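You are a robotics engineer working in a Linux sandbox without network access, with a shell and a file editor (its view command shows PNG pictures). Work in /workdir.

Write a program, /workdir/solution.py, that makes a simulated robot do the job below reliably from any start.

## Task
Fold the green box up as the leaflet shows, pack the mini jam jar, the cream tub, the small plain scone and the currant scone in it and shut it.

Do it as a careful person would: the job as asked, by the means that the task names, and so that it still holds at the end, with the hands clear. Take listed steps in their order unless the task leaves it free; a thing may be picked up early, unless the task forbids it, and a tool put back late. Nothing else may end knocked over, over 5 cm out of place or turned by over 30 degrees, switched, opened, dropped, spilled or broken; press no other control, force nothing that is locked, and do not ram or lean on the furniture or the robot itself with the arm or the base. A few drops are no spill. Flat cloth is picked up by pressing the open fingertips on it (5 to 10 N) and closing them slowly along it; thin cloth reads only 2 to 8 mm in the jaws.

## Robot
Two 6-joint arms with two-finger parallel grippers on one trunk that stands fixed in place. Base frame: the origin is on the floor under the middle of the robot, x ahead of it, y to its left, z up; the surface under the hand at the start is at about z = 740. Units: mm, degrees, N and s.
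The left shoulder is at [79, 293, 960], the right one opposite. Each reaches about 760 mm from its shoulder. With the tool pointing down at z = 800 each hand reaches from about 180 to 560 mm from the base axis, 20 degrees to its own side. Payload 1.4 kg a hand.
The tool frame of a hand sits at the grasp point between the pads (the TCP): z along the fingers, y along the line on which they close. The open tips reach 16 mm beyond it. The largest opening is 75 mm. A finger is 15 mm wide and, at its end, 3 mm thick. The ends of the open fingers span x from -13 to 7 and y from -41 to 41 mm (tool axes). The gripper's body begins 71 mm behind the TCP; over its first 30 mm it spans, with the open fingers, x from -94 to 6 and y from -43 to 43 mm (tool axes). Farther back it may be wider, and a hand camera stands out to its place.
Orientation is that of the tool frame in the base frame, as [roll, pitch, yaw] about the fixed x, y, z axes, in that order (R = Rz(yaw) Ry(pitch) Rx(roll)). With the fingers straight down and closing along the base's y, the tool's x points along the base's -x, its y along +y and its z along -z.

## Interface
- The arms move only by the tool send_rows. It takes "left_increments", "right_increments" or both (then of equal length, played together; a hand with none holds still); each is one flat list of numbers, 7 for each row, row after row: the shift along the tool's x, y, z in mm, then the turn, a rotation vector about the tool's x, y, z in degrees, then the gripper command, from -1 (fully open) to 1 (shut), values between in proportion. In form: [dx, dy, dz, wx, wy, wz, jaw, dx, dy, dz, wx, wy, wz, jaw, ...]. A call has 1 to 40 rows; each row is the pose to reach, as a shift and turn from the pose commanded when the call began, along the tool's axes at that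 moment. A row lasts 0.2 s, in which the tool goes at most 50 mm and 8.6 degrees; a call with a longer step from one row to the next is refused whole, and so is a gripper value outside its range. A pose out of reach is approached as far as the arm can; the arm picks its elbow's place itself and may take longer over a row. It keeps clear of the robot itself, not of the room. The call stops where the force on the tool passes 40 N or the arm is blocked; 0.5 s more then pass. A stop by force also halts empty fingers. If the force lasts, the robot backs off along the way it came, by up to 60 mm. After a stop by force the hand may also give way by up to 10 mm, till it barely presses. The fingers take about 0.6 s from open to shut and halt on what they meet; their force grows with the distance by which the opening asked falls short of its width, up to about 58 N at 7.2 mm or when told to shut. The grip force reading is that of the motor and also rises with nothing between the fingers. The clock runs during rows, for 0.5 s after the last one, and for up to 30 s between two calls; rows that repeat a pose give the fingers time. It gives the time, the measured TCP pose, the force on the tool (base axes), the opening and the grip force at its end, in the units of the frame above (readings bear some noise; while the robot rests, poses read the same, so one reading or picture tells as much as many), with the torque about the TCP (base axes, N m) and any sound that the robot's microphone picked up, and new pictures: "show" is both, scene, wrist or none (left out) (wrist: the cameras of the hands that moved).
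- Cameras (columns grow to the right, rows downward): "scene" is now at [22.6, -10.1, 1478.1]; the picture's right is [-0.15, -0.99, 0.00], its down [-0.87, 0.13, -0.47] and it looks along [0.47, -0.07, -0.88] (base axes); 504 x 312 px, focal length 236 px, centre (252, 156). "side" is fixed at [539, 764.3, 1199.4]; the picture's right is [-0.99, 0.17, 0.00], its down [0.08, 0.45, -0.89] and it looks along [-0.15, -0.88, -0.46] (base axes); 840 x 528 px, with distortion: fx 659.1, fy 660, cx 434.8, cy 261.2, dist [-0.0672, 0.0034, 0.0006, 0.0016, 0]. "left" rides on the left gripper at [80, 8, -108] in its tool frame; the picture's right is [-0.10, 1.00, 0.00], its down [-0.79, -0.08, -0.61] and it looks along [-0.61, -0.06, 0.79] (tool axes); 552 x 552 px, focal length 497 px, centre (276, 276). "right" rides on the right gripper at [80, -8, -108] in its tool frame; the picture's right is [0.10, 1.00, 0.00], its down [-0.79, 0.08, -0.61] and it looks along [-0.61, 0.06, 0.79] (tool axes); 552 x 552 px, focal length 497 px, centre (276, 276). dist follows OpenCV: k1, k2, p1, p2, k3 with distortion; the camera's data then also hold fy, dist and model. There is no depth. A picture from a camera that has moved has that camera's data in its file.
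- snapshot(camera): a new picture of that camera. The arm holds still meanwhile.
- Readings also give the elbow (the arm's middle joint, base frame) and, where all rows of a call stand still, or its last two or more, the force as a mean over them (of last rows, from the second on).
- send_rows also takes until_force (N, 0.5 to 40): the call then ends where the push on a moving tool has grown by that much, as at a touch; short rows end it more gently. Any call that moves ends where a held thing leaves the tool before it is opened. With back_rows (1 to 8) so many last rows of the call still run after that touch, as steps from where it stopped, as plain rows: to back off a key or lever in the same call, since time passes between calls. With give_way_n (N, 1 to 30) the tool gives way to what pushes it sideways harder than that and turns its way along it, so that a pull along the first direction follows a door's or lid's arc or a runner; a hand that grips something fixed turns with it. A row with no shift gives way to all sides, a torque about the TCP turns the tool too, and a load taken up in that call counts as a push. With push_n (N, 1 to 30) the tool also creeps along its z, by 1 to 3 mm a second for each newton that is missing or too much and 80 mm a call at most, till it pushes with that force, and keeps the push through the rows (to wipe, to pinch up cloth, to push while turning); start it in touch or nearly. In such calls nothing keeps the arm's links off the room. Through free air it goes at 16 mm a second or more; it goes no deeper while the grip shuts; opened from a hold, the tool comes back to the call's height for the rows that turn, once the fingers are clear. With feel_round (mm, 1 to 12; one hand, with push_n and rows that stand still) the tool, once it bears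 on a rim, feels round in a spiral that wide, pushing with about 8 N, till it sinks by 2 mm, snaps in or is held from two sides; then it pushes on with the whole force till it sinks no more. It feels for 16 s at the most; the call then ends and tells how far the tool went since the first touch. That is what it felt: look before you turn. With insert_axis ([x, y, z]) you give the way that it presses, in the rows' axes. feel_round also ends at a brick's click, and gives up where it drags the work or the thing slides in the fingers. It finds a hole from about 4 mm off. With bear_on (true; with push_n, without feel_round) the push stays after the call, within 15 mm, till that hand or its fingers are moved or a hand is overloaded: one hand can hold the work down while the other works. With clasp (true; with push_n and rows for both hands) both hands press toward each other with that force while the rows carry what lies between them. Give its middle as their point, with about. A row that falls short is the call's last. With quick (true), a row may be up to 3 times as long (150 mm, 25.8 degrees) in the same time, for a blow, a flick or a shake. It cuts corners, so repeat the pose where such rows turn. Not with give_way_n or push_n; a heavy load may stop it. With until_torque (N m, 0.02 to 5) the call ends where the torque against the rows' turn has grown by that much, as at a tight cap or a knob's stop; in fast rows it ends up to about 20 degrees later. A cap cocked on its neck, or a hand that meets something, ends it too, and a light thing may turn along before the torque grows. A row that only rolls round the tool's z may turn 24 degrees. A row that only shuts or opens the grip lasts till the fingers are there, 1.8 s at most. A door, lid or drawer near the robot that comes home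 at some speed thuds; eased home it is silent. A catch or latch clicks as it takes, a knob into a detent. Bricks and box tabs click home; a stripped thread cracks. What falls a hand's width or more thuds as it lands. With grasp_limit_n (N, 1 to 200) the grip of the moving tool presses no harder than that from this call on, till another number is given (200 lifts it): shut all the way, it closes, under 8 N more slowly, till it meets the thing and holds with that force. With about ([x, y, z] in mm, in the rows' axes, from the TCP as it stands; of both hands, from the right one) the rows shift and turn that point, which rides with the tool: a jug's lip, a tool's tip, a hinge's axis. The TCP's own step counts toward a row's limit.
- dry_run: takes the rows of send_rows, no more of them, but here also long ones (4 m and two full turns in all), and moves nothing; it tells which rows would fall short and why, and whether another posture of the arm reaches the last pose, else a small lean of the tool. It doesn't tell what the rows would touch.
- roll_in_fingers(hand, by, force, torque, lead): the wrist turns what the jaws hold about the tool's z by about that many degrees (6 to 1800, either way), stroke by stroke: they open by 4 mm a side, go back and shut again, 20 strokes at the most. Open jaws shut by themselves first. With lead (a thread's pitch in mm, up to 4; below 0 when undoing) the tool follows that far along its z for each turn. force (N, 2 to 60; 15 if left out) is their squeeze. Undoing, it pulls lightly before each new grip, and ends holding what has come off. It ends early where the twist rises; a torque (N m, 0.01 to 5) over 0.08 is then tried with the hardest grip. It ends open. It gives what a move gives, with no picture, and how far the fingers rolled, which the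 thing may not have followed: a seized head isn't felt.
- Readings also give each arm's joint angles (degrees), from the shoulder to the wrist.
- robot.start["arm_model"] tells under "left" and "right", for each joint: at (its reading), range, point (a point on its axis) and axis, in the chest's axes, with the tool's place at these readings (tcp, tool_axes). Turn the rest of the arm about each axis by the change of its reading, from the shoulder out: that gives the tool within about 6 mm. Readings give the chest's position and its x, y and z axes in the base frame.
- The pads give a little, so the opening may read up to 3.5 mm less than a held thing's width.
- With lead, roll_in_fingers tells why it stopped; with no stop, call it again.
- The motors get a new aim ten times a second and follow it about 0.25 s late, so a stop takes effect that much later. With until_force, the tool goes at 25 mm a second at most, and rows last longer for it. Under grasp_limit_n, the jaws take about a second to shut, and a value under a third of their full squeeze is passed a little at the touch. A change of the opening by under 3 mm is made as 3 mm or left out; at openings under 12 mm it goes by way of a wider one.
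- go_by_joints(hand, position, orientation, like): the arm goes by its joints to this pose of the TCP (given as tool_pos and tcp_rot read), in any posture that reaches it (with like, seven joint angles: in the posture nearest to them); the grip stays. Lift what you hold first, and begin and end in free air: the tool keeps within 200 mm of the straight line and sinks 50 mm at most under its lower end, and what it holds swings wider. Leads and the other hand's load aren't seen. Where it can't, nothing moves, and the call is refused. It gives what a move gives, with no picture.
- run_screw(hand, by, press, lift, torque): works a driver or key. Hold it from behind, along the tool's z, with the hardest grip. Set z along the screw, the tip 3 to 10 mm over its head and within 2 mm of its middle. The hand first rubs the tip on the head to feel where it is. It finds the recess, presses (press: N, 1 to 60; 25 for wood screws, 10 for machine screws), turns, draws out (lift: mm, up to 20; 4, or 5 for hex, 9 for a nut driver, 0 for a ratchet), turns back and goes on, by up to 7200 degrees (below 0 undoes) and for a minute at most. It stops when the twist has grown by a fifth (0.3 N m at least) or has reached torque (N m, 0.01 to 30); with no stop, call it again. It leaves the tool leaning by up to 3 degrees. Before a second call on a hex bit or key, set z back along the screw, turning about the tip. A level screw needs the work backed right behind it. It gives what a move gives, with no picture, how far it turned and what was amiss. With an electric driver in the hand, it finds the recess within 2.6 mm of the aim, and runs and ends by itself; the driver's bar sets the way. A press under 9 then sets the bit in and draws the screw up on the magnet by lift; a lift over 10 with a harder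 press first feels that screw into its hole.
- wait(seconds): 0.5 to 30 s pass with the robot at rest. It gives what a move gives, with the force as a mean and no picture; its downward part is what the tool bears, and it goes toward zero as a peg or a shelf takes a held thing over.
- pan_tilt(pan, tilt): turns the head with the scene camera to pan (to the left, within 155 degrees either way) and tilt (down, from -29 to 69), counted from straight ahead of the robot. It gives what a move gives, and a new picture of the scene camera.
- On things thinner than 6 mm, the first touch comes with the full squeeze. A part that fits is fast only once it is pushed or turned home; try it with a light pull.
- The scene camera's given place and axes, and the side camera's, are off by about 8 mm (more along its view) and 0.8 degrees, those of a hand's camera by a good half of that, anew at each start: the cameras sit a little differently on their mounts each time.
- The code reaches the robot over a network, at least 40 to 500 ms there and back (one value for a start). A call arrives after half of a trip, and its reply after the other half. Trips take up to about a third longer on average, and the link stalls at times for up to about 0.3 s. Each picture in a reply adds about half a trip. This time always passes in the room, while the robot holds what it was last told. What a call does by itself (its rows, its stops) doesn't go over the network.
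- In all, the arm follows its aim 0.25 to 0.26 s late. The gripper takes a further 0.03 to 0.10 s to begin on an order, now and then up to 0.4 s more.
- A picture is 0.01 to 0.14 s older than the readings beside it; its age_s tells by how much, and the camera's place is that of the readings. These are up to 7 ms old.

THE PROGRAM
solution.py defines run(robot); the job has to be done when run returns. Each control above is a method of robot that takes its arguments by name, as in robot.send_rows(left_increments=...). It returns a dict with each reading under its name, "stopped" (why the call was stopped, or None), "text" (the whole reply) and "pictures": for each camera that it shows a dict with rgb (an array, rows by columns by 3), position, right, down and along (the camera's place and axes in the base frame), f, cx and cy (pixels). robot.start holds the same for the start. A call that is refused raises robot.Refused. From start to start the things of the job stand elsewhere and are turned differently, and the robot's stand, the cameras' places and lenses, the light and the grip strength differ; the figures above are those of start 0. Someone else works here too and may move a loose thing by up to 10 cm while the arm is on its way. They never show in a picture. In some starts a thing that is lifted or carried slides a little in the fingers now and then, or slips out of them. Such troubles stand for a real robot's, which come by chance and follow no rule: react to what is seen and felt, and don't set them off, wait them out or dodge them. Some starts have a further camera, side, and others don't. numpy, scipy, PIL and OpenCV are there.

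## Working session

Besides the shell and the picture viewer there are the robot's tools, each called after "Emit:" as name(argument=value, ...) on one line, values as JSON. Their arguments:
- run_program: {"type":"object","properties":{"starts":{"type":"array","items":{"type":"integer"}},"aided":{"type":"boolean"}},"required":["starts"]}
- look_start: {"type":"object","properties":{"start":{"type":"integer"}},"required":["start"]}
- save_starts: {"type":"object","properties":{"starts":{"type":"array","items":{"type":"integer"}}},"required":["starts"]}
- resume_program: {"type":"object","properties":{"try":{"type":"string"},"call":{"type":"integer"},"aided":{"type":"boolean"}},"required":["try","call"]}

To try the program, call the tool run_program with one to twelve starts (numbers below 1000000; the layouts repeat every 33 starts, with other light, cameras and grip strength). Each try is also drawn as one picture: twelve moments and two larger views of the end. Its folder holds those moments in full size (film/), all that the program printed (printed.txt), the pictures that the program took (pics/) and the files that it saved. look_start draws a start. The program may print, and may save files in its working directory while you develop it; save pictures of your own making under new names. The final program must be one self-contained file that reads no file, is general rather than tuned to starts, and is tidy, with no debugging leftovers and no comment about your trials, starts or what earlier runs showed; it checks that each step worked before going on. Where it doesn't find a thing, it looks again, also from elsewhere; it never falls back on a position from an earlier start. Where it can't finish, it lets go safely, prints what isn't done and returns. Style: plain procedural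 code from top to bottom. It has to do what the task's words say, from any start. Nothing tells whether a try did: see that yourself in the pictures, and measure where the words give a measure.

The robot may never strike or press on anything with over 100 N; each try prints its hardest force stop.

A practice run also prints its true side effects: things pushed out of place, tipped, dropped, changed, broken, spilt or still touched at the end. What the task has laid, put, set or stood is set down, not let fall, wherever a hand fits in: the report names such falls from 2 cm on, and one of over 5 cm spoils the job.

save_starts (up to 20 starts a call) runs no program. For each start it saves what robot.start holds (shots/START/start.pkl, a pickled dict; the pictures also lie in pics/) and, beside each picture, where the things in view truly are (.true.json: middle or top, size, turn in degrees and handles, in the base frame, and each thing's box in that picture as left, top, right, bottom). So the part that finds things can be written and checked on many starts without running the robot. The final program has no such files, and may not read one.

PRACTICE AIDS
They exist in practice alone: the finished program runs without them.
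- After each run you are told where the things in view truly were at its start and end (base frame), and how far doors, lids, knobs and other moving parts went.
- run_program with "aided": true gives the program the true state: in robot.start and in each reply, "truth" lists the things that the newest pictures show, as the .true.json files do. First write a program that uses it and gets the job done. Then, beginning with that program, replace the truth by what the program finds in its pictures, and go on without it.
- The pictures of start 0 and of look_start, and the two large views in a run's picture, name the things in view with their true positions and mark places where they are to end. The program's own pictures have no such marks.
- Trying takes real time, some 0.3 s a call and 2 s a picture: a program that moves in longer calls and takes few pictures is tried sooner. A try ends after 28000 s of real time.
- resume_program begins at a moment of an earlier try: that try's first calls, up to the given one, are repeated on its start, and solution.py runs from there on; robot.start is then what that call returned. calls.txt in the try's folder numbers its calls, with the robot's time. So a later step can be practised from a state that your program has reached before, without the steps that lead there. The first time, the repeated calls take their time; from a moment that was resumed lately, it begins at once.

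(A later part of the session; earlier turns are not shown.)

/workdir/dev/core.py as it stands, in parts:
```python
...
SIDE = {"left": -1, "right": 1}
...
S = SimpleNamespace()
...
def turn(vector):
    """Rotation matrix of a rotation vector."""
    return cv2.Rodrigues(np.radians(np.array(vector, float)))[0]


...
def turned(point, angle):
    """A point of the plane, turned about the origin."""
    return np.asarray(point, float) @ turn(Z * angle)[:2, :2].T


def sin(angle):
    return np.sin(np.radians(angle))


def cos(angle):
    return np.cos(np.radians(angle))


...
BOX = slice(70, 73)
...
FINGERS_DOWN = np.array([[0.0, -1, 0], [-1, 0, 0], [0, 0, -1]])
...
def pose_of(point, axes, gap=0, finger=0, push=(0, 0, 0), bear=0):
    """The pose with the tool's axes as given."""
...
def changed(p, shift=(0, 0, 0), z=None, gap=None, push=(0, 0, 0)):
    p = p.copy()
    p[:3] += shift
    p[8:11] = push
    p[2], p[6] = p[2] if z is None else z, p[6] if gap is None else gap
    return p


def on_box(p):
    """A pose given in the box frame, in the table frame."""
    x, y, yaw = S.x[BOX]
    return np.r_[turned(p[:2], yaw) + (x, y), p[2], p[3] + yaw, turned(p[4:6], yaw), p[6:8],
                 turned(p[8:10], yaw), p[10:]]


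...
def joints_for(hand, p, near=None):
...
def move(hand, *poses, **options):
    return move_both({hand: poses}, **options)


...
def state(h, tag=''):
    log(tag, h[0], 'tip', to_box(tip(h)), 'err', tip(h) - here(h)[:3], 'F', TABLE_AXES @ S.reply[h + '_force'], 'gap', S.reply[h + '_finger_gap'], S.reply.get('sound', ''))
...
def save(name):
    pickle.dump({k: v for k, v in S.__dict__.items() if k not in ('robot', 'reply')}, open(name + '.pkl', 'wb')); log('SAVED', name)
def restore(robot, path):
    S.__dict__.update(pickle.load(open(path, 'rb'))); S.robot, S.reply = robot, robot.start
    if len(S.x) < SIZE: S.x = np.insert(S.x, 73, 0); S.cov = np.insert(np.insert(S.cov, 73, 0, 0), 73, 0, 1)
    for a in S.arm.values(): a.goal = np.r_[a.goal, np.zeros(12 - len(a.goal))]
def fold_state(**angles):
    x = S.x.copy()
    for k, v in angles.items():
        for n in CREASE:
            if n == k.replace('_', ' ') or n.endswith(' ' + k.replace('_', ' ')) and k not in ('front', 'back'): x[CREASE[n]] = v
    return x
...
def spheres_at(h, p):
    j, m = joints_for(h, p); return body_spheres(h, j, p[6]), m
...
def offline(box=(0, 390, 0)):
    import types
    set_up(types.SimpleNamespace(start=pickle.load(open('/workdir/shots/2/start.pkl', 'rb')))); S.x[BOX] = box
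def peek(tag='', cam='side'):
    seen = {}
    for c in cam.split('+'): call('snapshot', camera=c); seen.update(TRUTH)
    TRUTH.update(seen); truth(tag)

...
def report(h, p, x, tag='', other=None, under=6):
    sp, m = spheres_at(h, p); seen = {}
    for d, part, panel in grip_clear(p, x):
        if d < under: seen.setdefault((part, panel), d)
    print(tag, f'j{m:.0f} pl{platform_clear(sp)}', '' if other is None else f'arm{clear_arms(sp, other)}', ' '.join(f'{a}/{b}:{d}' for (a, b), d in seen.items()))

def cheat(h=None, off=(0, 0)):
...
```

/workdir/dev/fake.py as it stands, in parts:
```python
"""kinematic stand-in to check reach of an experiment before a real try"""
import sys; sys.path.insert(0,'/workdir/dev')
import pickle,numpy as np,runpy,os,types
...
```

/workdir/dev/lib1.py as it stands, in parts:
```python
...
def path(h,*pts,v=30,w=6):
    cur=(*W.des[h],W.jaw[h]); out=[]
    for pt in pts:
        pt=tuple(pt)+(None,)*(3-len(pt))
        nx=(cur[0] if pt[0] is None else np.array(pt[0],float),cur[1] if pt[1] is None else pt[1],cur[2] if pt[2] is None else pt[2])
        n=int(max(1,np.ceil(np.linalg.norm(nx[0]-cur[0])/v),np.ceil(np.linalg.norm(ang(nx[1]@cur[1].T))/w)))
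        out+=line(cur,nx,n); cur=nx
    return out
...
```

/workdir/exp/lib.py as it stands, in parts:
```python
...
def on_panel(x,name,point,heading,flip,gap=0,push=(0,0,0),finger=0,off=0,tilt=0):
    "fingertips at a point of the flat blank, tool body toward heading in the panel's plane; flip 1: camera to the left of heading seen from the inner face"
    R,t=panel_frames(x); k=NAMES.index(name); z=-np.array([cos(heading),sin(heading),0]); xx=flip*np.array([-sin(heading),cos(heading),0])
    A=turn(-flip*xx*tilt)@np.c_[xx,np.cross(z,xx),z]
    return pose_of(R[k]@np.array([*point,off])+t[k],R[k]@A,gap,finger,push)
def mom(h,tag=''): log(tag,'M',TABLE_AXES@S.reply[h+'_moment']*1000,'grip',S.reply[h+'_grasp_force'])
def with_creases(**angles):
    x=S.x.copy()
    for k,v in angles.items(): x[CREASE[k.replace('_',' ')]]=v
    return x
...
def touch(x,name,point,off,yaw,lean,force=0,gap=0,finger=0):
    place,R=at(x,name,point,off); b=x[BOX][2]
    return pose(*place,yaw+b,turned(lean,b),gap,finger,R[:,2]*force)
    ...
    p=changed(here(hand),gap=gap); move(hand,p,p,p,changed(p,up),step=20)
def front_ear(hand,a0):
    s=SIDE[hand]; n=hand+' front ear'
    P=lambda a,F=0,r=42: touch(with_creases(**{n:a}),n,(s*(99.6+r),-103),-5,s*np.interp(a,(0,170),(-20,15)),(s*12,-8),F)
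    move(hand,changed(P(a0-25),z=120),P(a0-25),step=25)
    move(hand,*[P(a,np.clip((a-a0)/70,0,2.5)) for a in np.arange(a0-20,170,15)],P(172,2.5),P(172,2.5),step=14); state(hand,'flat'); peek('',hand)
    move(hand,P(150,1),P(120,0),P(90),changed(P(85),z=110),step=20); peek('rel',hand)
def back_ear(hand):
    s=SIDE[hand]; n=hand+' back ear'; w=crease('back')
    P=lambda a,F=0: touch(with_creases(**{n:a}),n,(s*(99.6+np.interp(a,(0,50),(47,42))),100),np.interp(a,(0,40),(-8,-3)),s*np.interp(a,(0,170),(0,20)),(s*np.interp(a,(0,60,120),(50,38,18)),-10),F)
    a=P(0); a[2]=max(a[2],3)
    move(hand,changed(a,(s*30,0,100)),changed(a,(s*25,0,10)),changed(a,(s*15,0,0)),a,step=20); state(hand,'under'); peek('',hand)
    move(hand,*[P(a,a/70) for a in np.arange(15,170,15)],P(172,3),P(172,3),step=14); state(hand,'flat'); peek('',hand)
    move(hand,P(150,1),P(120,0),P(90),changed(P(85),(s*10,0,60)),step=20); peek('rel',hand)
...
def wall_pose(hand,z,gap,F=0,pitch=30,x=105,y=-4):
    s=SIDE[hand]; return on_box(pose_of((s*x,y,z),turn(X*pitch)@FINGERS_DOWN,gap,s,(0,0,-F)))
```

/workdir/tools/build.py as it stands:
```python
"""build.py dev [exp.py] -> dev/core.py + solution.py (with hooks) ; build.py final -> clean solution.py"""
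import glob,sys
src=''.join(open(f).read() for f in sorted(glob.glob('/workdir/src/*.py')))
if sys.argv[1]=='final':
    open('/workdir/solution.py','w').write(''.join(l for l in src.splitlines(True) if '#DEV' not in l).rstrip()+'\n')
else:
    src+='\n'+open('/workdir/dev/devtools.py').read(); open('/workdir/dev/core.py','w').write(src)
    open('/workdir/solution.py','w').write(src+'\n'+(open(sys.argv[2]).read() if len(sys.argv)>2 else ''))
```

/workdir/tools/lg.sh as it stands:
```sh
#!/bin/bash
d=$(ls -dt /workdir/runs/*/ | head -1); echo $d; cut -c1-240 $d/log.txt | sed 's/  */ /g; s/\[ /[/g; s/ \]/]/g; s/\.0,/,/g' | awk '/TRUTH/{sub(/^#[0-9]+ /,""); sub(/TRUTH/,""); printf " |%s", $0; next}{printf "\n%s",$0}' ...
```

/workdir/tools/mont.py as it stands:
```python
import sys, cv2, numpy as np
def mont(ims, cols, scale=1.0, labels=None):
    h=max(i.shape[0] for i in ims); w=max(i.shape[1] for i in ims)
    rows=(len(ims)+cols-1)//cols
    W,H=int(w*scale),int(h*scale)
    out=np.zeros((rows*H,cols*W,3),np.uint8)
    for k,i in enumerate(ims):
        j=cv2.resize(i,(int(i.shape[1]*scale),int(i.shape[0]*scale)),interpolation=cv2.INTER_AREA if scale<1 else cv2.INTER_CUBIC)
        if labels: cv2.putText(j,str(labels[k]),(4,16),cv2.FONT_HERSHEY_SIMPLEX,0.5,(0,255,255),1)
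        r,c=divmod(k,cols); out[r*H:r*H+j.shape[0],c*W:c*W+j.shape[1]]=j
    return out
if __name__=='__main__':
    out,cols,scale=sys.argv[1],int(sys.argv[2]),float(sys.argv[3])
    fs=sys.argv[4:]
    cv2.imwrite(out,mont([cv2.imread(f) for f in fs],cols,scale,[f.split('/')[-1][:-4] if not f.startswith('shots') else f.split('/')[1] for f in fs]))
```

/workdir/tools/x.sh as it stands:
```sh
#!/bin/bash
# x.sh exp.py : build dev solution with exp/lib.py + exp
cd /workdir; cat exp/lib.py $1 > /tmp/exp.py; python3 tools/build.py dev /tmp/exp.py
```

```bash
cd /workdir; tools/lg.sh; ls runs/058_start2/pics | tail -30
```

```text
/workdir/runs/058_start2/
 |cheat  lBaEa=89 lFrEa=95 lIn=1 lOu=42 lTo=1 rFrEa=90 rIn=109 rOu=90 rTo=69 (-9, 383, 741, 3, 0)
#294 grip r tip [97.5 -3.4 36.3] err [-2.5 0.5 1.3] F [-4.2 3.7 0.8] gap 8.5 
#295 down r tip [97.9 -3.4 36.2] err [-2.2 0.5 1.2] F [-3.5 4.2 13.1] gap 8.5  | lBaEa=89 lFrEa=95 lIn=1 lOu=42 lTo=1 rFrEa=90 rIn=112 rOu=90 rTo=68 (-8, 383, 741, 3, 0) |ear free  lBaEa=89 lFrEa=95 lIn=1 lOu=41 lTo=1 rFrEa=90 rIn=111 rOu=90 rTo=69 (-8, 380, 742, 4, 0) |cheat  lBaEa=89 lFrEa=95 lIn=1 lOu=41 lTo=1 rFrEa=90 rIn=111 rOu=90 rTo=69 (-8, 380, 742, 4, 0)
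#302 start l tip [-194.2 -5.5 60.7] err [0.7 -0.4 -0.3] F [-2.5 1.2 -0.2] gap 45.0  | Fr=90 lFrEa=95 lIn=1 lOu=41 lTo=1 rFrEa=90 rIn=111 rOu=90 rTo=69 (-8, 380, 742, 4, 0)
#304 (65, 4) l tip [-150.4 -8.3 99.4] err [0.3 -3.3 -0.3] F [-0.5 0. -2.2] gap 45.0  | Fr=90 lBaEa=89 lFrEa=95 lIn=1 lOu=66 lTo=1 rFrEa=90 rIn=111 rOu=90 rTo=69 (-8, 380, 742, 4, 0)
#307 (90, 25) l tip [-90.4 -4.3 110.1] err [-0.2 0.7 1.7] F [-3.4 -0.2 -0.1] gap 50.9  | lBaEa=91 lFrEa=95 lIn=10 lOu=90 lTo=12 rFrEa=90 rIn=111 rOu=90 rTo=69 (-7, 380, 742, 4, 0)
#310 (90, 60) l tip [-69.7 -4.4 93.] err [-0.5 0.6 -0.5] F [-3.3 -1.9 3.2] gap 50.9  | lBaEa=92 lFrEa=95 lIn=13 lOu=90 lTo=45 rFrEa=90 rIn=111 rOu=90 rTo=69 (-7, 380, 742, 4, 0)
#313 (90, 90) l tip [-63.2 -4.2 70.4] err [-2.5 0.6 -2.6] F [-2.1 -0.8 2.1] gap 51.1  | Fr=90 lBaEa=92 lFrEa=95 lIn=14 lOu=90 lTo=77 rFrEa=90 rIn=112 rOu=90 rTo=68 (-7, 380, 741, 4, 0)
#316 (90, 105) l tip [-66. -3.8 56.9] err [-5.3 0.8 -5.1] F [-1.9 -0.8 3.5] gap 48.2  | Fr=90 lBaEa=92 lFrEa=95 lIn=29 lOu=90 lTo=84 rFrEa=90 rIn=112 rOu=90 rTo=68 (-7, 380, 741, 4, 0)
#319 (90, 125) l tip [-73.2 -3.8 46.3] err [-8.5 0.6 -3.8] F [-0.4 -0.8 3.8] gap 41.8  | Fr=90 lBaEa=89 lFrEa=95 lIn=46 lOu=89 lTo=89 rFrEa=90 rIn=112 rOu=90 rTo=68 (-7, 380, 741, 4, 0)
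#322 (90, 150) l tip [-79. -3.3 38.5] err [-4. 1.4 0.1] F [-0.3 -1.5 1.2] gap 30.2  | Fr=90 lBaEa=89 lFrEa=92 lIn=60 lOu=89 lTo=89 rFrEa=90 rIn=112 rOu=90 rTo=68 (-7, 380, 742, 4, 0)
#324 SAVED rl
#325 deep l tip [-104.9 0. 14.5] err [-0.2 4. 5.5] F [-0.5 0. 4.7] gap 34.9  | Fr=90 lBaEa=91 lFrEa=91 lIn=67 lOu=89 lTo=89 rFrEa=90 rIn=112 rOu=90 rTo=68 (-7, 380, 741, 4, 0)
#327 pinch l tip [-98.2 1.4 13.8] err [6.4 5.8 4.8] F [5.4 2.4 -0.5] gap 8.5  | Fr=90 lBaEa=90 lFrEa=90 lIn=113 lOu=90 lTo=67 rFrEa=90 rIn=111 rOu=90 rTo=69 (-5, 381, 741, 4, 0) |left free  lBaEa=86 lFrEa=90 lIn=62 lOu=52 lTo=51 rFrEa=90 rIn=111 rOu=90 rTo=69 (-5, 380, 742, 4, 0) |free  Fr=86 lBaEa=87 lFrEa=90 lIn=58 lOu=49 lTo=48 rBaEa=86 rFrEa=90 rIn=55 rOu=52 rTo=45 (-8, 269, 786, 3, 46)
#334 SAVED h
375_scene.json
375_scene.png
377_side.json
377_side.png
378_scene.json
378_scene.png
380_side.json
380_side.png
381_scene.json
381_scene.png
383_side.json
383_side.png
384_scene.json
384_scene.png
386_side.json
386_side.png
387_scene.json
387_scene.png
389_side.json
389_side.png
391_side.json
391_side.png
393_side.json
393_side.png
394_scene.json
394_scene.png
396_side.json
396_side.png
397_scene.json
397_scene.png
```

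```bash
cd /workdir; d=runs/058_start2/pics; python3 tools/mont.py view/m.png 2 0.9 $d/389_side.png $d/391_side.png $d/393_side.png $d/396_side.png; cat runs/058_start2/calls.txt | tail -14 | cut -c1-200
```

```text
321 531.4 s snapshot
322 533.1 s send_rows
323 533.5 s snapshot
324 534.1 s snapshot
325 536.0 s send_rows
326 536.3 s snapshot
327 538.6 s send_rows
328 539.1 s snapshot
329 542.0 s send_rows
330 542.4 s snapshot
331 543.0 s snapshot
332 546.4 s send_rows
333 546.8 s snapshot
334 547.4 s snapshot
```

View /workdir/view/m.png

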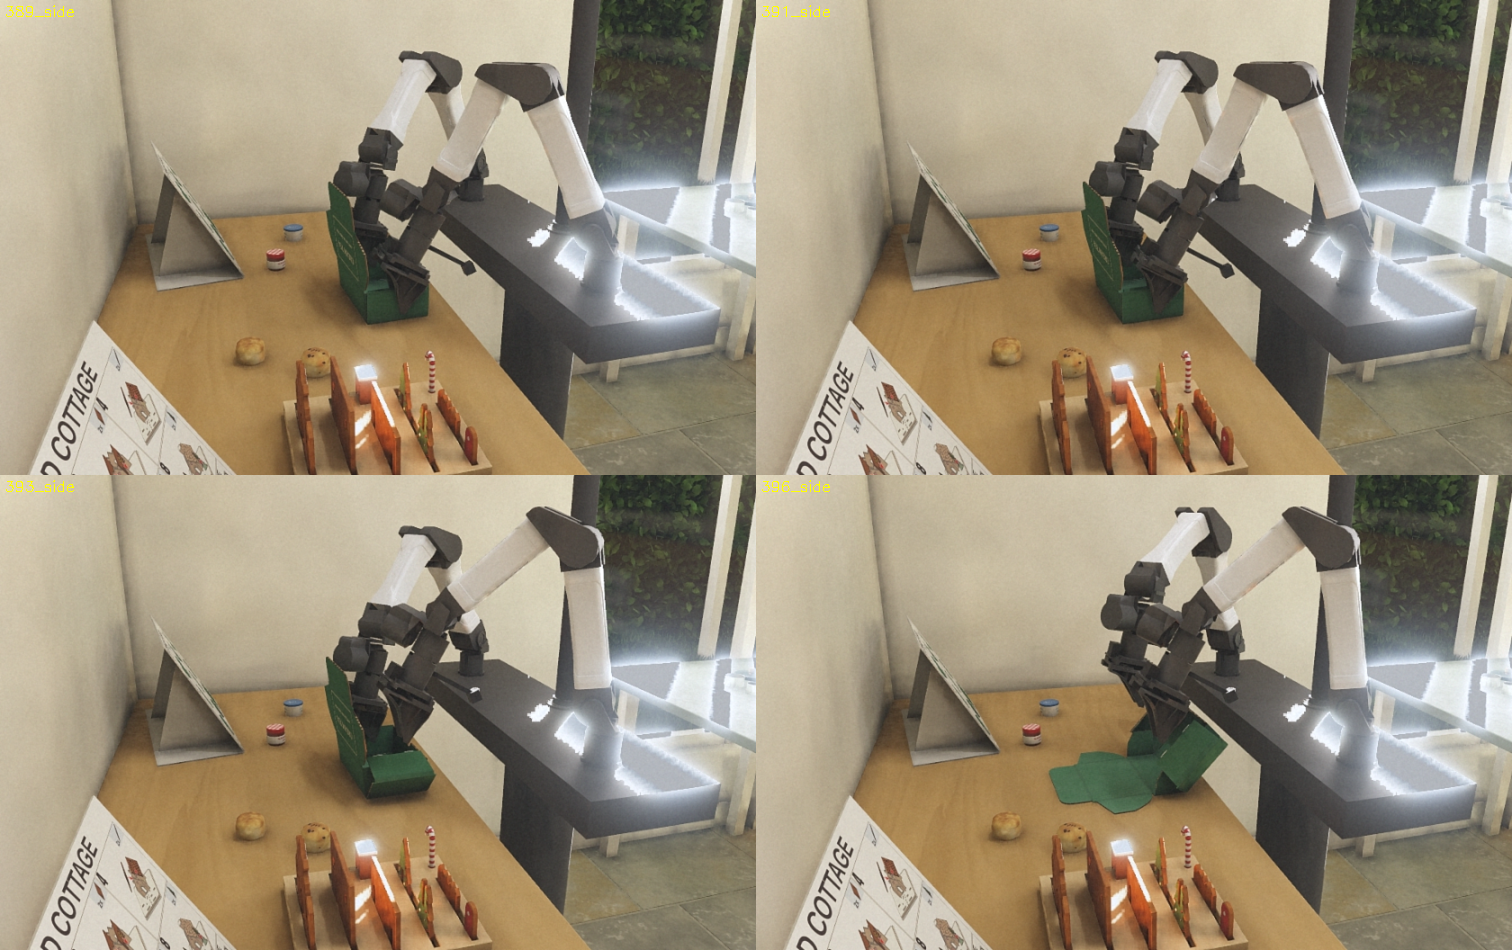

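```bash
cd /workdir; cut -c1-200 runs/057_start2/log.txt; ls runs/057_start2/pics | grep -v json | tail -12; for r in 050 051 052; do echo $r; cut -c1-170 runs/${r}_start2/log.txt | sed 's/  */ /g' | tail -22; done
```

```text
#291 over r tip [96.8 -0.7 72.7] err [-1.1 -0.8  0.7] F [ 2.6 -1.1  2.2] gap 0.0 
#292  TRUTH lBaEa=89 lFrEa=95 lIn=1 lOu=42 lTo=1 rBaEa=90 rFrEa=90 rIn=109 rOu=90 rTo=70 (-9.0, 383.0, 741.0, 3.0, 0)
#293 8 r tip [97.3 -0.9 72. ] err [-0.7 -0.9  2. ] F [ 0.9 -0.4 10. ] gap 0.0 
#294  TRUTH lBaEa=89 lFrEa=95 lIn=1 lOu=42 lTo=1 rBaEa=90 rFrEa=90 rIn=109 rOu=90 rTo=70 (-9.0, 383.0, 741.0, 3.0, 0)
#295 15 r tip [97.4 -1.4 71.6] err [-0.5 -1.4  1.6] F [-0.6  1.9 18. ] gap 0.0 
#296  TRUTH lBaEa=89 lFrEa=95 lIn=1 lOu=42 lTo=1 rBaEa=90 rFrEa=90 rIn=108 rOu=90 rTo=70 (-9.0, 383.0, 741.0, 3.0, 0)
#297 22 r tip [97.8 -1.9 71.1] err [-0.1 -1.9  1.1] F [ 2.1 -1.7 24.3] gap 0.0 
#298  TRUTH lBaEa=89 lFrEa=95 lIn=1 lOu=42 lTo=1 rBaEa=90 rFrEa=90 rIn=108 rOu=90 rTo=70 (-9.0, 383.0, 741.0, 3.0, 0)
#299 29 r tip [99.8 -5.3 65.6] err [ 2.1 -5.2 -4.4] F [ 0.1 -0.4 29.5] gap 0.0 
#300  TRUTH lBaEa=89 lFrEa=95 lIn=1 lOu=42 lTo=1 rBaEa=90 rFrEa=90 rIn=108 rOu=90 rTo=70 (-9.0, 383.0, 741.0, 3.0, 0)
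#301 34 r tip [99.8 -5.8 65.4] err [ 2.1 -5.7 -4.6] F [ 0.6  1.8 33.7] gap 0.0 
#302  TRUTH lBaEa=89 lFrEa=95 lIn=1 lOu=42 lTo=1 rBaEa=90 rFrEa=90 rIn=108 rOu=90 rTo=70 (-9.0, 383.0, 741.0, 3.0, 0)
#305  TRUTH lBaEa=89 lFrEa=95 lIn=1 lOu=42 lTo=1 rFrEa=90 rIn=108 rOu=90 rTo=70 (-9.0, 383.0, 742.0, 3.0, 0)
#305 SAVED g
#307  TRUTH Ba=86 lBaEa=89 lFrEa=95 lIn=1 lOu=42 lTo=1 rTo=70 (-9.0, 383.0, 741.0, 3.0, 0)
352_right.png
354_right.png
356_side.png
358_side.png
360_side.png
363_side.png
365_side.png
367_side.png
368_scene.png
370_right.png
050
#272 loose r tip [93.4 14.3 29.6] err [-6.5 -3.9 -0.4] F [-0.4 -0.3 3. ] gap 17.5 
#273 TRUTH lBaEa=88 lFrEa=95 lIn=1 lOu=42 lTo=1 rBaEa=90 rFrEa=89 rIn=100 rOu=89 rTo=69 (17.0, 359.0, 741.0, 3.0, 0)
#274 18 r tip [93.1 18.8 21.6] err [-6.9 0.6 3.6] F [-2.4 0.9 3.7] gap 17.5 
#275 TRUTH lBaEa=88 lFrEa=95 lIn=1 lOu=42 lTo=1 rBaEa=90 rFrEa=89 rIn=102 rOu=89 rTo=69 (17.0, 359.0, 741.0, 3.0, 0)
#276 12N r tip [92.9 16.9 17.5] err [-7.1 -1.3 4.5] F [ 0.5 0.2 19.5] gap 17.5 
#277 TRUTH lBaEa=88 lFrEa=95 lIn=1 lOu=42 lTo=1 rBaEa=89 rFrEa=90 rIn=99 rOu=89 rTo=73 (17.0, 359.0, 741.0, 3.0, 0)
#278 STOP None ["right hand out of reach, approached as far as the arm can: row 1 (row 1: the arm would meet the robot's body; short by 11.0 mm and 2.0 degrees)"]
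#278 24N r tip [93.9 17.4 17.2] err [0. 0. 0.] F [ 0.6 -0.4 18.3] gap 17.5 
#279 TRUTH lBaEa=88 lFrEa=95 lIn=1 lOu=42 lTo=1 rBaEa=89 rFrEa=90 rIn=97 rOu=89 rTo=75 (17.0, 359.0, 741.0, 3.0, 0)
#280 STOP None ["right hand out of reach, approached as far as the arm can: row 1 (row 1: the arm would meet the robot's body; short by 28.0 mm and 5.0 degrees)"]
#280 pinch r tip [92.6 16.4 17. ] err [0. 0. 0.] F [ 2.6 -1.4 21.4] gap 14.9 
#281 TRUTH lBaEa=88 lFrEa=95 lIn=1 lOu=42 lTo=1 rBaEa=90 rFrEa=91 rIn=101 rOu=90 rTo=72 (17.0, 359.0, 741.0, 3.0, 0)
#282 STOP None ["right hand out of reach, approached as far as the arm can: row 1 (row 1: the arm would meet the robot's body; short by 28.0 mm and 5.0 degrees)"]
#282 pinch r tip [94.4 16. 17.3] err [0. 0. 0.] F [ 0.9 -0.6 19.8] gap 8.5 
#284 TRUTH lBaEa=88 lFrEa=95 lIn=1 lOu=42 lTo=1 rBaEa=90 rFrEa=90 rIn=110 rOu=90 rTo=70 (16.0, 359.0, 741.0, 3.0, 0)
#284 SAVED e
#285 open r tip [85. 15.4 16.5] err [-14.9 -3.1 2.5] F [-3.6 -4.2 24.7] gap 39.1 
#288 TRUTH lBaEa=88 lFrEa=95 lIn=1 lOu=42 lTo=1 rBaEa=90 rFrEa=90 rIn=109 rOu=90 rTo=70 (16.0, 359.0, 741.0, 3.0, 0)
051
#272 loose r tip [94.9 3.2 24.7] err [-5.2 3.1 4.7] F [-1.2 -0.3 3.6] gap 15.7 
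#273 EXTRA {'taken': ''}
#273 TRUTH lBaEa=89 lFrEa=96 lIn=1 lOu=42 lTo=1 rFrEa=90 rIn=101 rOu=89 rTo=71 (18.0, 356.0, 741.0, 2.0, 0)
#274 pinch r tip [96.9 3.5 24.7] err [-3.2 3.4 4.7] F [-1.3 0.8 5.2] gap 8.5 
#275 EXTRA {'taken': ''}
#275 TRUTH lBaEa=89 lFrEa=96 lIn=1 lOu=42 lTo=1 rFrEa=90 rIn=112 rOu=90 rTo=68 (17.0, 356.0, 741.0, 2.0, 0)
#275 SAVED e
#276 open r tip [97.3 2.4 22.8] err [-2.8 2.3 2.8] F [ 0.5 -0.5 2. ] gap 30.6 
#277 EXTRA {'taken': ''}
#278 EXTRA {'taken': ''}
#278 TRUTH lBaEa=89 lFrEa=96 lIn=1 lOu=42 lTo=1 rFrEa=89 rIn=104 rOu=89 rTo=65 (17.0, 356.0, 741.0, 2.0, 0)
#280 EXTRA {'taken': ''}
#281 EXTRA {'taken': ''}
#282 EXTRA {'taken': ''}
#282 TRUTH lBaEa=90 lFrEa=98 lIn=1 lOu=42 lTo=1 rFrEa=88 rIn=61 rOu=52 rTo=43 (17.0, 355.0, 742.0, 1.0, 0)
052
#284 ['clock: 483.1', 'left_tool_pos: [367.3, 96.1, 775.5]', 'left_tcp_rot: [-180.0, 47.6, -178.2]', 'left_force: [-0.9, -1.0, 16.9]', 'left_moment: [0.09, 0.13, 0.08]', 
#285 open r tip [88. 17.1 17.4] err [-9.9 -1.2 -0.6] F [-0.7 -2.9 21.2] gap 29.3 
#286 TRUTH lBaEa=88 lFrEa=95 lIn=1 lOu=42 lTo=1 rFrEa=90 rIn=109 rOu=90 rTo=70 (16.0, 359.0, 741.0, 3.0, 0)
#287 open r tip [89.5 12.5 15.6] err [ -8.3 -5.8 -12.4] F [-3.7 3.2 7.4] gap 40.0 
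#288 TRUTH lBaEa=88 lFrEa=95 lIn=1 lOu=42 lTo=1 rFrEa=90 rIn=109 rOu=90 rTo=70 (16.0, 359.0, 741.0, 3.0, 0)
#289 STOP None ["right hand out of reach, approached as far as the arm can: row 1 (row 1: the arm would meet the robot's body; short by 16.0 mm and 1.0 degrees)"]
#292 TRUTH lBaEa=88 lFrEa=95 lIn=1 lOu=42 lTo=1 rFrEa=89 rIn=104 rOu=89 rTo=63 (17.0, 358.0, 741.0, 3.0, 0)
```

```bash
cd /workdir; cat dev/half.txt | head -60; python3 - <<'E'
import json
t=json.load(open('/workdir/shots/2/pics/000_scene.true.json')) if True else 0
for k in (t if isinstance(t,list) else t.get('things',t)):
    print(k)
E
```

```text
[[(11,-127),(99,-127)],[(101,-125),(128,-123.3),(155.4,-110),(155.4,-68)],[(151,-64.3),(103,-64.3)],[(103,-62.5),(168,-62.5)],[(171,-59),(237.9,-56),(237.9,-44)],[(237.9,-20),(237.9,20)],[(237.9,44),(237.9,56),(171,59)],[(168,62.5),(103,62.5)],[(103,64.3),(151,64.3)],[(155.4,68),(155.4,110),(128,123.3),(104,125)],[(105,133),(117,140),(132,156),(147.4,181),(147.4,221),(93,239)],[(87,249),(87,288),(84.3,298),(77,305.3),(67,308),(0,308)],
[(93,19.5),(93,45),(98.5,45),(98.5,19.5),(93,19.5)],[(93,-45),(93,-19.5),(98.5,-19.5),(98.5,-45),(93,-45)]]
{'name': 'green box', 'centre': [388.0, -44.0, 742.0], 'size': [206.0, 123.0, 3.0], 'yaw': -90.0, 'tilt': 0, 'foot_top_z': [740.0, 743.0], 'box': [221, 195, 276, 231]}
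{'name': 'mini jam jar', 'centre': [568.0, -282.0, 761.0], 'size': [43.0, 43.0, 42.0], 'yaw': -25.0, 'tilt': 0, 'foot_top_z': [740.0, 782.0]}
{'name': 'green box inside', 'top': [392.0, -44.0, 743.0], 'size': [162.0, 96.0], 'yaw': -90.0}
{'name': 'cream tub', 'centre': [515.0, -431.0, 757.0], 'size': [52.0, 52.0, 35.0], 'yaw': -10.0, 'tilt': 0, 'foot_top_z': [740.0, 775.0], 'box': [323, 168, 335, 181]}
{'name': 'small plain scone', 'centre': [658.0, 192.0, 758.0], 'size': [49.0, 49.0, 36.0], 'yaw': 87.0, 'tilt': 0, 'foot_top_z': [740.0, 776.0]}
{'name': 'currant scone', 'centre': [363.0, 282.0, 758.0], 'size': [49.0, 49.0, 36.0], 'yaw': 44.0, 'tilt': 0, 'foot_top_z': [740.0, 776.0], 'box': [153, 219, 169, 235]}
{'name': 'green box right front ear', 'centre': [295.0, -171.0, 742.0], 'handles': [[299.0, -193.0, 742.0]], 'moves': 'turns', 'axis': [-1.0, 0.0, 0.0], 'pivot': [293.0, -144.0, 742.0], 'now': -0.0, 'shut_open': [90.0, 0.0], 'box': [275, 223, 292, 240]}
{'name': 'green box left front ear', 'centre': [295.0, 84.0, 742.0], 'handles': [[299.0, 106.0, 742.0]], 'moves': 'turns', 'axis': [1.0, 0.0, 0.0], 'pivot': [293.0, 56.0, 742.0], 'now': -0.0, 'shut_open': [90.0, 0.0], 'box': [211, 231, 223, 249]}
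{'name': 'green box right outer wall', 'centre': [389.0, -180.0, 742.0], 'moves': 'turns', 'axis': [-1.0, 0.0, 0.0], 'pivot': [388.0, -147.0, 742.0], 'now': 0.0, 'shut_open': [90.0, 0.0], 'box': [270, 194, 292, 224]}
{'name': 'green box right wall top', 'centre': [389.0, -216.0, 742.0], 'moves': 'turns', 'axis': [-1.0, 0.0, 0.0], 'pivot': [389.0, -213.0, 742.0], 'now': -0.0, 'shut_open': [90.0, 0.0], 'box': [285, 195, 294, 221]}
{'name': 'green box right inner wall', 'centre': [389.0, -252.0, 742.0], 'handles': [[389.0, -277.0, 742.0]], 'moves': 'turns', 'axis': [-1.0, 0.0, 0.0], 'pivot': [389.0, -220.0, 742.0], 'now': -0.0, 'shut_open': [90.0, 0.0], 'box': [286, 193, 309, 220]}
{'name': 'green box front wall', 'centre': [294.0, -44.0, 742.0], 'moves': 'turns', 'axis': [0.0, 1.0, 0.0], 'pivot': [327.0, -44.0, 742.0], 'now': -0.0, 'shut_open': [90.0, 0.0], 'box': [223, 224, 279, 249]}
{'name': 'green box left outer wall', 'centre': [388.0, 93.0, 742.0], 'moves': 'turns', 'axis': [1.0, 0.0, 0.0], 'pivot': [388.0, 60.0, 742.0], 'now': 0.0, 'shut_open': [90.0, 0.0], 'box': [204, 215, 222, 233]}
{'name': 'green box right back ear', 'centre': [482.0, -171.0, 742.0], 'handles': [[478.0, -193.0, 742.0]], 'moves': 'turns', 'axis': [-1.0, 0.0, 0.0], 'pivot': [484.0, -143.0, 742.0], 'now': -0.0, 'shut_open': [90.0, 0.0], 'box': [266, 183, 281, 195]}
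{'name': 'green box left wall top', 'centre': [388.0, 129.0, 742.0], 'moves': 'turns', 'axis': [1.0, 0.0, 0.0], 'pivot': [388.0, 126.0, 742.0], 'now': -0.0, 'shut_open': [90.0, 0.0]}
{'name': 'green box left inner wall', 'centre': [388.0, 165.0, 742.0], 'handles': [[388.0, 190.0, 742.0]], 'moves': 'turns', 'axis': [1.0, 0.0, 0.0], 'pivot': [388.0, 132.0, 742.0], 'now': -0.0, 'shut_open': [90.0, 0.0], 'box': [185, 205, 203, 234]}
```

```bash
cd /workdir
cat >> exp/lib.py <<'E'
def seat_pose(hand,z,gap,F=0,pitch=41,y=16):
    s=SIDE[hand]; return on_box(pose_of((s*(99.5+max(gap-11,0)*.2+gap*0),y,z),turn(X*pitch)@FINGERS_DOWN,gap,0,(0,0,-F),82))
def seat(h):
    s=SIDE[h]; P=lambda z,gap,F=0: changed(seat_pose(h,z,gap,F),np.r_[turned((-s*max(gap-11,0)*.7,0),S.x[BOX][2]),0],push=(0,0,-F))
    move(h,P(32,38),P(17,36),step=12); state(h,'deep'); peek()
    move(h,*[P(17,0)]*6,grasp_limit_n=200); state(h,'pinch'); peek()
    move(h,*[P(17,0)]*3,grasp_limit_n=8); state(h,'light'); mom(h); peek()
    for F in (8,16,22,28):
        move(h,P(13,0,F),step=8); state(h,F); mom(h); peek()
    move(h,P(13,0),step=10); move(h,*[changed(P(15,0),gap=28)]*3,grasp_limit_n=200); state(h,'open'); peek()
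    move(h,changed(P(15,0),(0,-15,100),gap=28),step=20); peek('free','side+scene')
E
cat > exp/e8.py <<'E'
def run(robot):
    restore(robot,'/workdir/runs/058_start2/rl.pkl'); h='right'; g='left'
    seat(g); save('h')
E
tools/x.sh exp/e8.py; python3 dev/fake.py
```

```text
PLATFORM 337 [13, 72]
fake ok 344
```

Emit:
resume_program(try="058_start2", call=324, aided=true)

```text
start 2: the program ran to its end; ended at 557 s after 20 calls; force stops 0; side effects: tea box right side is still touched; tea box right inner is still touched; tea box left inner is still touched; picture: runs/059_start2/film.png
truly, at the start (base frame, mm): green box middle [388.0, -44.0, 742.0], turned -90.0 degrees; mini jam jar middle [568.0, -282.0, 761.0], turned -25.0 degrees; green box inside top [392.0, -44.0, 743.0], turned -90.0 degrees; cream tub middle [515.0, -431.0, 757.0], turned -10.0 degrees; small plain scone middle [658.0, 192.0, 758.0], turned 87.0 degrees; currant scone middle [363.0, 282.0, 758.0], turned 44.0 degrees; green box right front ear middle [295.0, -171.0, 742.0], turned to -0.0 degrees (shut 90.0, open 0.0); green box left front ear middle [295.0, 84.0, 742.0], turned to -0.0 degrees (shut 90.0, open 0.0); green box right outer wall middle [389.0, -180.0, 742.0], turned to 0.0 degrees (shut 90.0, open 0.0); green box right wall top middle [389.0, -216.0, 742.0], turned to -0.0 degrees (shut 90.0, open 0.0); green box right inner wall middle [389.0, -252.0, 742.0], turned to -0.0 degrees (shut 90.0, open 0.0); green box front wall middle [294.0, -44.0, 742.0], turned to -0.0 degrees (shut 90.0, open 0.0); green box left outer wall middle [388.0, 93.0, 742.0], turned to 0.0 degrees (shut 90.0, open 0.0); green box right back ear middle [482.0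, -171.0, 742.0], turned to -0.0 degrees (shut 90.0, open 0.0); green box left wall top middle [388.0, 129.0, 742.0], turned to -0.0 degrees (shut 90.0, open 0.0); green box left inner wall middle [388.0, 165.0, 742.0], turned to -0.0 degrees (shut 90.0, open 0.0)
truly, at the end (base frame, mm): green box middle [374.0, 20.0, 748.0], turned -84.0 degrees; mini jam jar middle [579.0, -227.0, 761.0], turned -31.0 degrees; green box inside top [378.0, 21.0, 750.0], turned -84.0 degrees; cream tub middle [515.0, -431.0, 757.0], turned -10.0 degrees; small plain scone middle [658.0, 192.0, 758.0], turned 87.0 degrees; currant scone middle [554.0, 257.0, 758.0], turned 42.0 degrees; green box right inner wall middle [384.0, -78.0, 778.0], turned to 110.6 degrees (shut 90.0, open 0.0); green box right outer wall middle [384.0, -84.0, 775.0], turned to 90.0 degrees (shut 90.0, open 0.0); green box right wall top middle [384.0, -83.0, 809.0], turned to 69.4 degrees (shut 90.0, open 0.0); green box right front ear middle [350.0, -84.0, 774.0], turned to 89.6 degrees (shut 90.0, open 0.0); green box left front ear middle [330.0, 114.0, 787.0], turned to 89.5 degrees (shut 90.0, open 0.0); green box left wall top middle [365.0, 116.0, 821.0], turned to 80.6 degrees (shut 90.0, open 0.0); green box left outer wall middle [364.0, 121.0, 788.0], turned to 89.6 degrees (shut 90.0, open 0.0); green box left inner wall middle [365.0, 114.0, 789.0], turned to 98.7 degrees (shut 90.0, open 0.0); green box left back ear middle [401.0, 121.0, 789.0], turned to 89.5 degrees (shut 90.0, open 0.0); green box front wall middle [312.0, 12.0, 781.0], turned to 89.1 degrees (shut 90.0, open 0.0)
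truly, parts that move: green box right front ear turns from 90 (shut) to 0 (open) degrees: -0 at the start, -0 to 89.8 on the way, 89.6 at the end; green box left front ear turns from 90 (shut) to 0 (open) degrees: -0 at the start, -0 to 95.3 on the way, 89.5 at the end; green box right outer wall turns from 90 (shut) to 0 (open) degrees: 0 at the start, 0 to 90.2 on the way, 90 at the end; green box right wall top turns from 90 (shut) to 0 (open) degrees: -0 at the start, -0 to 69.7 on the way, 69.4 at the end; green box right inner wall turns from 90 (shut) to 0 (open) degrees: -0 at the start, -0 to 111.6 on the way, 110.6 at the end; green box front wall turns from 90 (shut) to 0 (open) degrees: -0 at the start, -0 to 89.6 on the way, 89.1 at the end; green box left outer wall turns from 90 (shut) to 0 (open) degrees: 0 at the start, 0 to 90.5 on the way, 89.6 at the end; green box right back ear turns from 90 (shut) to 0 (open) degrees: -0 at the start, -0 to -0 on the way, -0 at the end
```

```bash
cd /workdir; tools/lg.sh
```

```text
/workdir/runs/059_start2/
#325 deep l tip [-88. 15.4 20.5] err [-1. -0.7 3.5] F [0.6 -1.1 4.2] gap 34.7  | Fr=90 lBaEa=92 lFrEa=91 lIn=65 lOu=90 lTo=89 rFrEa=90 rIn=112 rOu=90 rTo=68 (-7, 381, 741, 4, 0)
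#327 pinch l tip [-99.2 16.3 20.3] err [0.3 0.3 3.3] F [1.8 -0.2 0.1] gap 8.5  | Fr=90 lBaEa=90 lFrEa=90 lIn=111 lOu=90 lTo=69 rFrEa=90 rIn=111 rOu=90 rTo=69 (-6, 381, 741, 3, 0)
#329 light l tip [-99.1 16.2 20.3] err [0.4 0.3 3.3] F [1.8 0. 0.] gap 9.2 
#329 M [-10. 190. 50.] grip 10.1 | Fr=90 lBaEa=90 lFrEa=90 lIn=111 lOu=90 lTo=69 rFrEa=90 rIn=111 rOu=90 rTo=69 (-6, 381, 742, 3, 0)
#331 8 l tip [-100.5 17. 18.8] err [-1. 0.9 5.8] F [-1.4 -3.6 13.1] gap 9.2 
#331 M [90. 60. -70.] grip 10.7 | Fr=90 lBaEa=90 lFrEa=90 lIn=108 lOu=90 lTo=72 rFrEa=90 rIn=112 rOu=90 rTo=69 (-6, 381, 741, 3, 0)
#333 16 l tip [-101.9 16.9 13.3] err [-2.4 0.8 0.3] F [0.6 -1.2 16.] gap 9.2 
#333 M [-70. -30. -100.] grip 10.8 | Fr=90 lBaEa=90 lFrEa=90 lIn=105 lOu=90 lTo=76 rFrEa=90 rIn=112 rOu=90 rTo=68 (-6, 381, 741, 3, 0)
#335 EXTRA {'heard': 'click, click'}
#335 TEXT heard: click, click
#335 22 l tip [-103.6 16.2 11.9] err [-4.1 -0.1 -1.1] F [-1.6 -2.6 23.9] gap 9.4 
#335 M [-280. -100. -130.] grip 11.2 | Fr=90 lBaEa=90 lFrEa=90 lIn=100 lOu=90 lTo=80 rFrEa=90 rIn=112 rOu=90 rTo=68 (-6, 381, 741, 3, 0)
#337 STOP None ["left hand out of reach, approached as far as the arm can: row 2 (row 2: the arm would meet the robot's body; short by 15.0 mm and 3.0 degrees)"]
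#337 28 l tip [-105.6 14.6 10.1] err [0. 0. 0.] F [-0.6 -1.8 23.9] gap 9.2 
#337 M [-330. -80. -90.] grip 10.7 | Fr=90 lBaEa=90 lFrEa=90 lIn=99 lOu=90 lTo=82 rFrEa=90 rIn=112 rOu=90 rTo=68 (-6, 381, 741, 3, 0)
#340 open l tip [-95.9 15. 9.2] err [3.7 -0.8 -5.8] F [0.3 1.5 15.9] gap 28.1  | Fr=90 lBaEa=90 lFrEa=90 lIn=96 lOu=90 lTo=84 rFrEa=90 rIn=112 rOu=90 rTo=68 (-6, 381, 741, 3, 0) |free  Fr=89 lBaEa=90 lFrEa=90 lIn=99 lOu=90 lTo=81 rFrEa=90 rIn=111 rOu=90 rTo=70 (-20, 374, 748, 6, 4)
#344 SAVED h
```

```bash
cd /workdir
cat > /tmp/t.py <<'E'
import sys; sys.path.insert(0,'/workdir/dev')
from core import *; exec(open('/workdir/exp/lib.py').read()); offline((0,395,0))
S.x=fold_state(front=90,back=90,outer=90,top=90,inner=90,**{'front_ear':90,'back_ear':90})
print(S.arm['right'].limits)
for head,r,d in ((40,75,40),(25,75,42),(55,85,42)):
  for w in (0,45,90,120,140,155,165):
    x=with_creases(right_wing=w); p=on_panel(x,'right wing',(91.3+d,127.3+r),head,-1,3)
    report('right',p,x,f'wing h{head} w{w} {p[3:6].round()}',under=3)
for head,flip in ((0,1),(0,-1),(20,1),(20,-1),(40,1),(40,-1),(90,-1)):
  print('tuck',head,flip,[ (t,round(joints_for('right',on_panel(with_creases(tuck=t),'tuck',(68,247.5+35),head,flip,3))[1])) for t in (0,30,60,90,110,130,145)])
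E
python3 /tmp/t.py
```

```text
[[-148.  173.]
 [ -88.  118.]
 [   2.  175.]
 [ -88.   88.]
 [   2.  178.]
 [-118.  118.]]
wing h40 w0 [90. 50.  0.] j39 pl262  finger/rWi:0 tip/rWi:0
wing h40 w45 [ 45.  35. -35.] j43 pl140  finger/rWi:0 tip/rWi:0
wing h40 w90 [  0.   0. -50.] j48 pl85  finger/rWi:0 tip/rWi:0
wing h40 w120 [-30. -25. -43.] j40 pl110  finger/rWi:0 tip/rWi:0
wing h40 w140 [-50. -38. -32.] j13 pl152  finger/rWi:0 tip/rWi:0 plate/Tu:1 root/Tu:2
wing h40 w155 [-65. -45. -21.] j-18 pl168  plate/Tu:-7 root/Tu:-7 finger/rWi:0 tip/rWi:0 finger/Tu:2
wing h40 w165 [-75. -48. -13.] j-99 pl130  root/Tu:-13 plate/Tu:-8 motor/Tu:-7 finger/Tu:-3 finger/Li:-2 root/Li:-2 finger/rWi:0 tip/rWi:0 tip/Li:1
wing h25 w0 [90. 65.  0.] j23 pl258  tip/rWi:0
wing h25 w45 [ 45.  46. -46.] j28 pl135  tip/rWi:0
wing h25 w90 [  0.   0. -65.] j34 pl79  tip/rWi:0
wing h25 w120 [-30. -32. -56.] j24 pl105  tip/rWi:0
wing h25 w140 [-50. -50. -42.] j-1 pl148  tip/rWi:0
wing h25 w155 [-65. -59. -27.] j-99 pl125  plate/Tu:-4 tip/rWi:0
wing h25 w165 [-75. -63. -17.] j-99 pl110  plate/Li:-8 plate/Tu:-8 root/Tu:-8 motor/Tu:-3 finger/Tu:-1 root/Li:-1 tip/rWi:0 finger/Li:1
wing h55 w0 [90. 35.  0.] j33 pl262  tip/rWi:0
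wing h55 w45 [ 45.  25. -25.] j61 pl161  tip/rWi:0
wing h55 w90 [  0.   0. -35.] j61 pl115  tip/rWi:0
wing h55 w120 [-30. -17. -30.] j37 pl136  root/Tu:-2 tip/rWi:0
wing h55 w140 [-50. -27. -22.] j15 pl172  root/Tu:-9 plate/Tu:-2 tip/rWi:0
wing h55 w155 [-65. -32. -15.] j-4 pl206  root/Tu:-13 plate/Tu:-8 finger/Tu:-2 tip/rWi:0 motor/Tu:2
wing h55 w165 [-75. -34.  -9.] j-99 pl156  root/Tu:-13 motor/Tu:-8 plate/Tu:-8 finger/Tu:-5 finger/Li:-1 tip/Li:-1 tip/Tu:-1 tip/rWi:0 root/Li:1
tuck 0 1 [(0, -62), (30, -32), (60, -2), (90, 5), (110, 5), (130, 5), (145, 5)]
tuck 0 -1 [(0, 5), (30, 6), (60, 7), (90, -1), (110, -132), (130, -112), (145, -97)]
tuck 20 1 [(0, 10), (30, 13), (60, 20), (90, 4), (110, -17), (130, -34), (145, -45)]
tuck 20 -1 [(0, 21), (30, 27), (60, 28), (90, -10), (110, -34), (130, -134), (145, -129)]
tuck 40 1 [(0, 14), (30, 15), (60, 20), (90, -6), (110, -34), (130, -51), (145, -60)]
tuck 40 -1 [(0, 34), (30, 52), (60, 26), (90, -15), (110, -46), (130, -58), (145, -129)]
tuck 90 -1 [(0, -99), (30, 39), (60, 44), (90, 1), (110, -45), (130, -61), (145, -62)]
```

```bash
cd /workdir; python3 - <<'E'
s=open('/workdir/exp/lib.py').read()
s=s[:s.index("def seat_pose")]+'''def seat_pose(hand,z,gap,F=0,inward=0,pitch=41,y=20):
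    s=SIDE[hand]; return on_box(pose_of((s*(99.5-inward),y,z),turn(X*pitch)@FINGERS_DOWN,gap,0,(0,0,-F),82))
def seat(h):
    P=lambda *a,**k: seat_pose(h,*a,**k)
    move(h,P(32,38,inward=14),P(17,36,inward=12),step=12); state(h,'deep')
    move(h,*[P(17,0)]*6,grasp_limit_n=200); state(h,'pinch'); peek()
    move(h,*[P(17,0)]*2,grasp_limit_n=6); state(h,'light'); mom(h)
    for F in (12,17,21,24):
        move(h,P(14,0,F),step=8); state(h,F); heard=S.reply.get('heard',''); peek()
        if 'click' in heard: break
    move(h,P(14,0,8),step=10,grasp_limit_n=200)
def unseat(h):
    P=lambda *a,**k: seat_pose(h,*a,**k)
    move(h,P(18,0),P(18,30),P(18,30),changed(P(18,30),(0,-20,100)),step=20); peek('free','side+scene')
def side_grip(h,gap,F=0,z=45): return seat_pose(h,z,gap,F,pitch=35,y=-28)
def grip_side(h):
    move(h,changed(side_grip(h,34),(0,-10,80)),side_grip(h,34),step=25); move(h,*[side_grip(h,0)]*3); move(h,changed(side_grip(h,0),push=(0,0,-10))*np.r_[np.ones(11),0],step=10); state(h,'held')
def wing_pose(h,w,F=0,lid=0):
    s=SIDE[h]; n=h+' wing'; az=np.interp(w,(0,90,172),(22,-25,-72)); L=np.interp(w,(0,90,172),(52,42,48))
    return touch(with_creases(**{n:w,'lid':lid}),n,(s*(91.3+39),127.3+47),-5,s*85,(s*L*cos(az),L*sin(az)),F)
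def fold_wing(h):
    s=SIDE[h]; P=lambda w,F=0,lid=0: wing_pose(h,w,F,lid)
    move(h,changed(P(-15),(s*50,-40,60)),changed(P(-15),(s*40,0,10)),P(-15),step=25); state(h,'behind'); peek()
    for w,F,lid in ((20,1,8),(50,1.8,8),(90,2.2,4),(130,2.4,-3),(160,2.6,-9),(174,3,-12)):
        move(h,P(w,F,lid),step=14); state(h,w); peek('','side+scene')
    move(h,P(150,1,-5),P(120),P(85),changed(P(85),(s*30,-20,60)),step=20); peek('rel','side+scene')
'''
open('/workdir/exp/lib.py','w').write(s)
E
cat > exp/e8.py <<'E'
def run(robot):
    restore(robot,'/workdir/runs/058_start2/rl.pkl'); h='right'; g='left'
    seat(g)
    move(h,wall_pose(h,35,0,x=100,pitch=15),step=20); move(h,*[seat_pose(h,35,26,pitch=15,y=-4,inward=6)]*3,seat_pose(h,32,30,inward=8)); 
    seat(h); unseat(g); unseat(h); cheat(); save('h')
    grip_side(h); fold_wing(g); save('i')
E
tools/x.sh exp/e8.py; python3 dev/fake.py
cat > /tmp/t.py <<'E'
import sys; sys.path.insert(0,'/workdir/dev')
from core import *; exec(open('/workdir/exp/lib.py').read()); offline((0,385,0))
S.x=fold_state(front=90,back=90,outer=90,top=90,inner=90,**{'front_ear':90,'back_ear':90})
o=spheres_at('right',side_grip('right',9))[0]
for w,l in ((-15,0),(0,0),(20,8),(50,8),(90,4),(130,-3),(160,-9),(174,-12)):
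    x=with_creases(left_wing=max(w,0),lid=l); report('left',wing_pose('left',w,0,l),x,f'w{w}',o,under=4)
report('right',side_grip('right',34),with_creases(right_wing=97))
E
python3 /tmp/t.py
```

```text
PLATFORM 361 [49, 5]
w-15 j3 pl211 arm192 
w0 j6 pl218 arm188 tip/lWi:0
w20 j30 pl249 arm169 tip/lWi:1
w50 j44 pl214 arm139 finger/lWi:0 tip/lWi:0
w90 j48 pl185 arm91 finger/lWi:-5 tip/lWi:-3
w130 j43 pl174 arm51 tip/lWi:0 finger/lWi:1
w160 j48 pl169 arm34 tip/lWi:1
w174 j52 pl169 arm21 tip/lWi:2
 j41 pl30  root/rWi:0Traceback (most recent call last):
  File "/workdir/dev/fake.py", line 21, in <module>
    g['run'](types.SimpleNamespace(start=st)); print('fake ok',S.calls)
    ~~~~~~~~^^^^^^^^^^^^^^^^^^^^^^^^^^^^^^^^^
  File "/workdir/solution.py", line 958, in run
    grip_side(h); fold_wing(g); save('i')
                  ~~~~~~~~~^^^
  File "/workdir/solution.py", line 949, in fold_wing
    move(h,changed(P(-15),(s*50,-40,60)),changed(P(-15),(s*40,0,10)),P(-15),step=25); state(h,'behind'); peek()
    ~~~~^^^^^^^^^^^^^^^^^^^^^^^^^^^^^^^^^^^^^^^^^^^^^^^^^^^^^^^^^^^^^^^^^^^^^^^^^^^^
  File "/workdir/solution.py", line 409, in move
    return move_both({hand: poses}, **options)
  File "/workdir/solution.py", line 386, in move_both
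    plans = {hand: plan_rows(hand, poses, step, spin) for hand, poses in paths.items()}
                   ~~~~~~~~~^^^^^^^^^^^^^^^^^^^^^^^^^
  File "/workdir/solution.py", line 372, in plan_rows
    raise Failed(f"the {hand} hand does not reach {p[:3].round()}")
<run_path>.Failed: the left hand does not reach [-191.  417.  173.]
```

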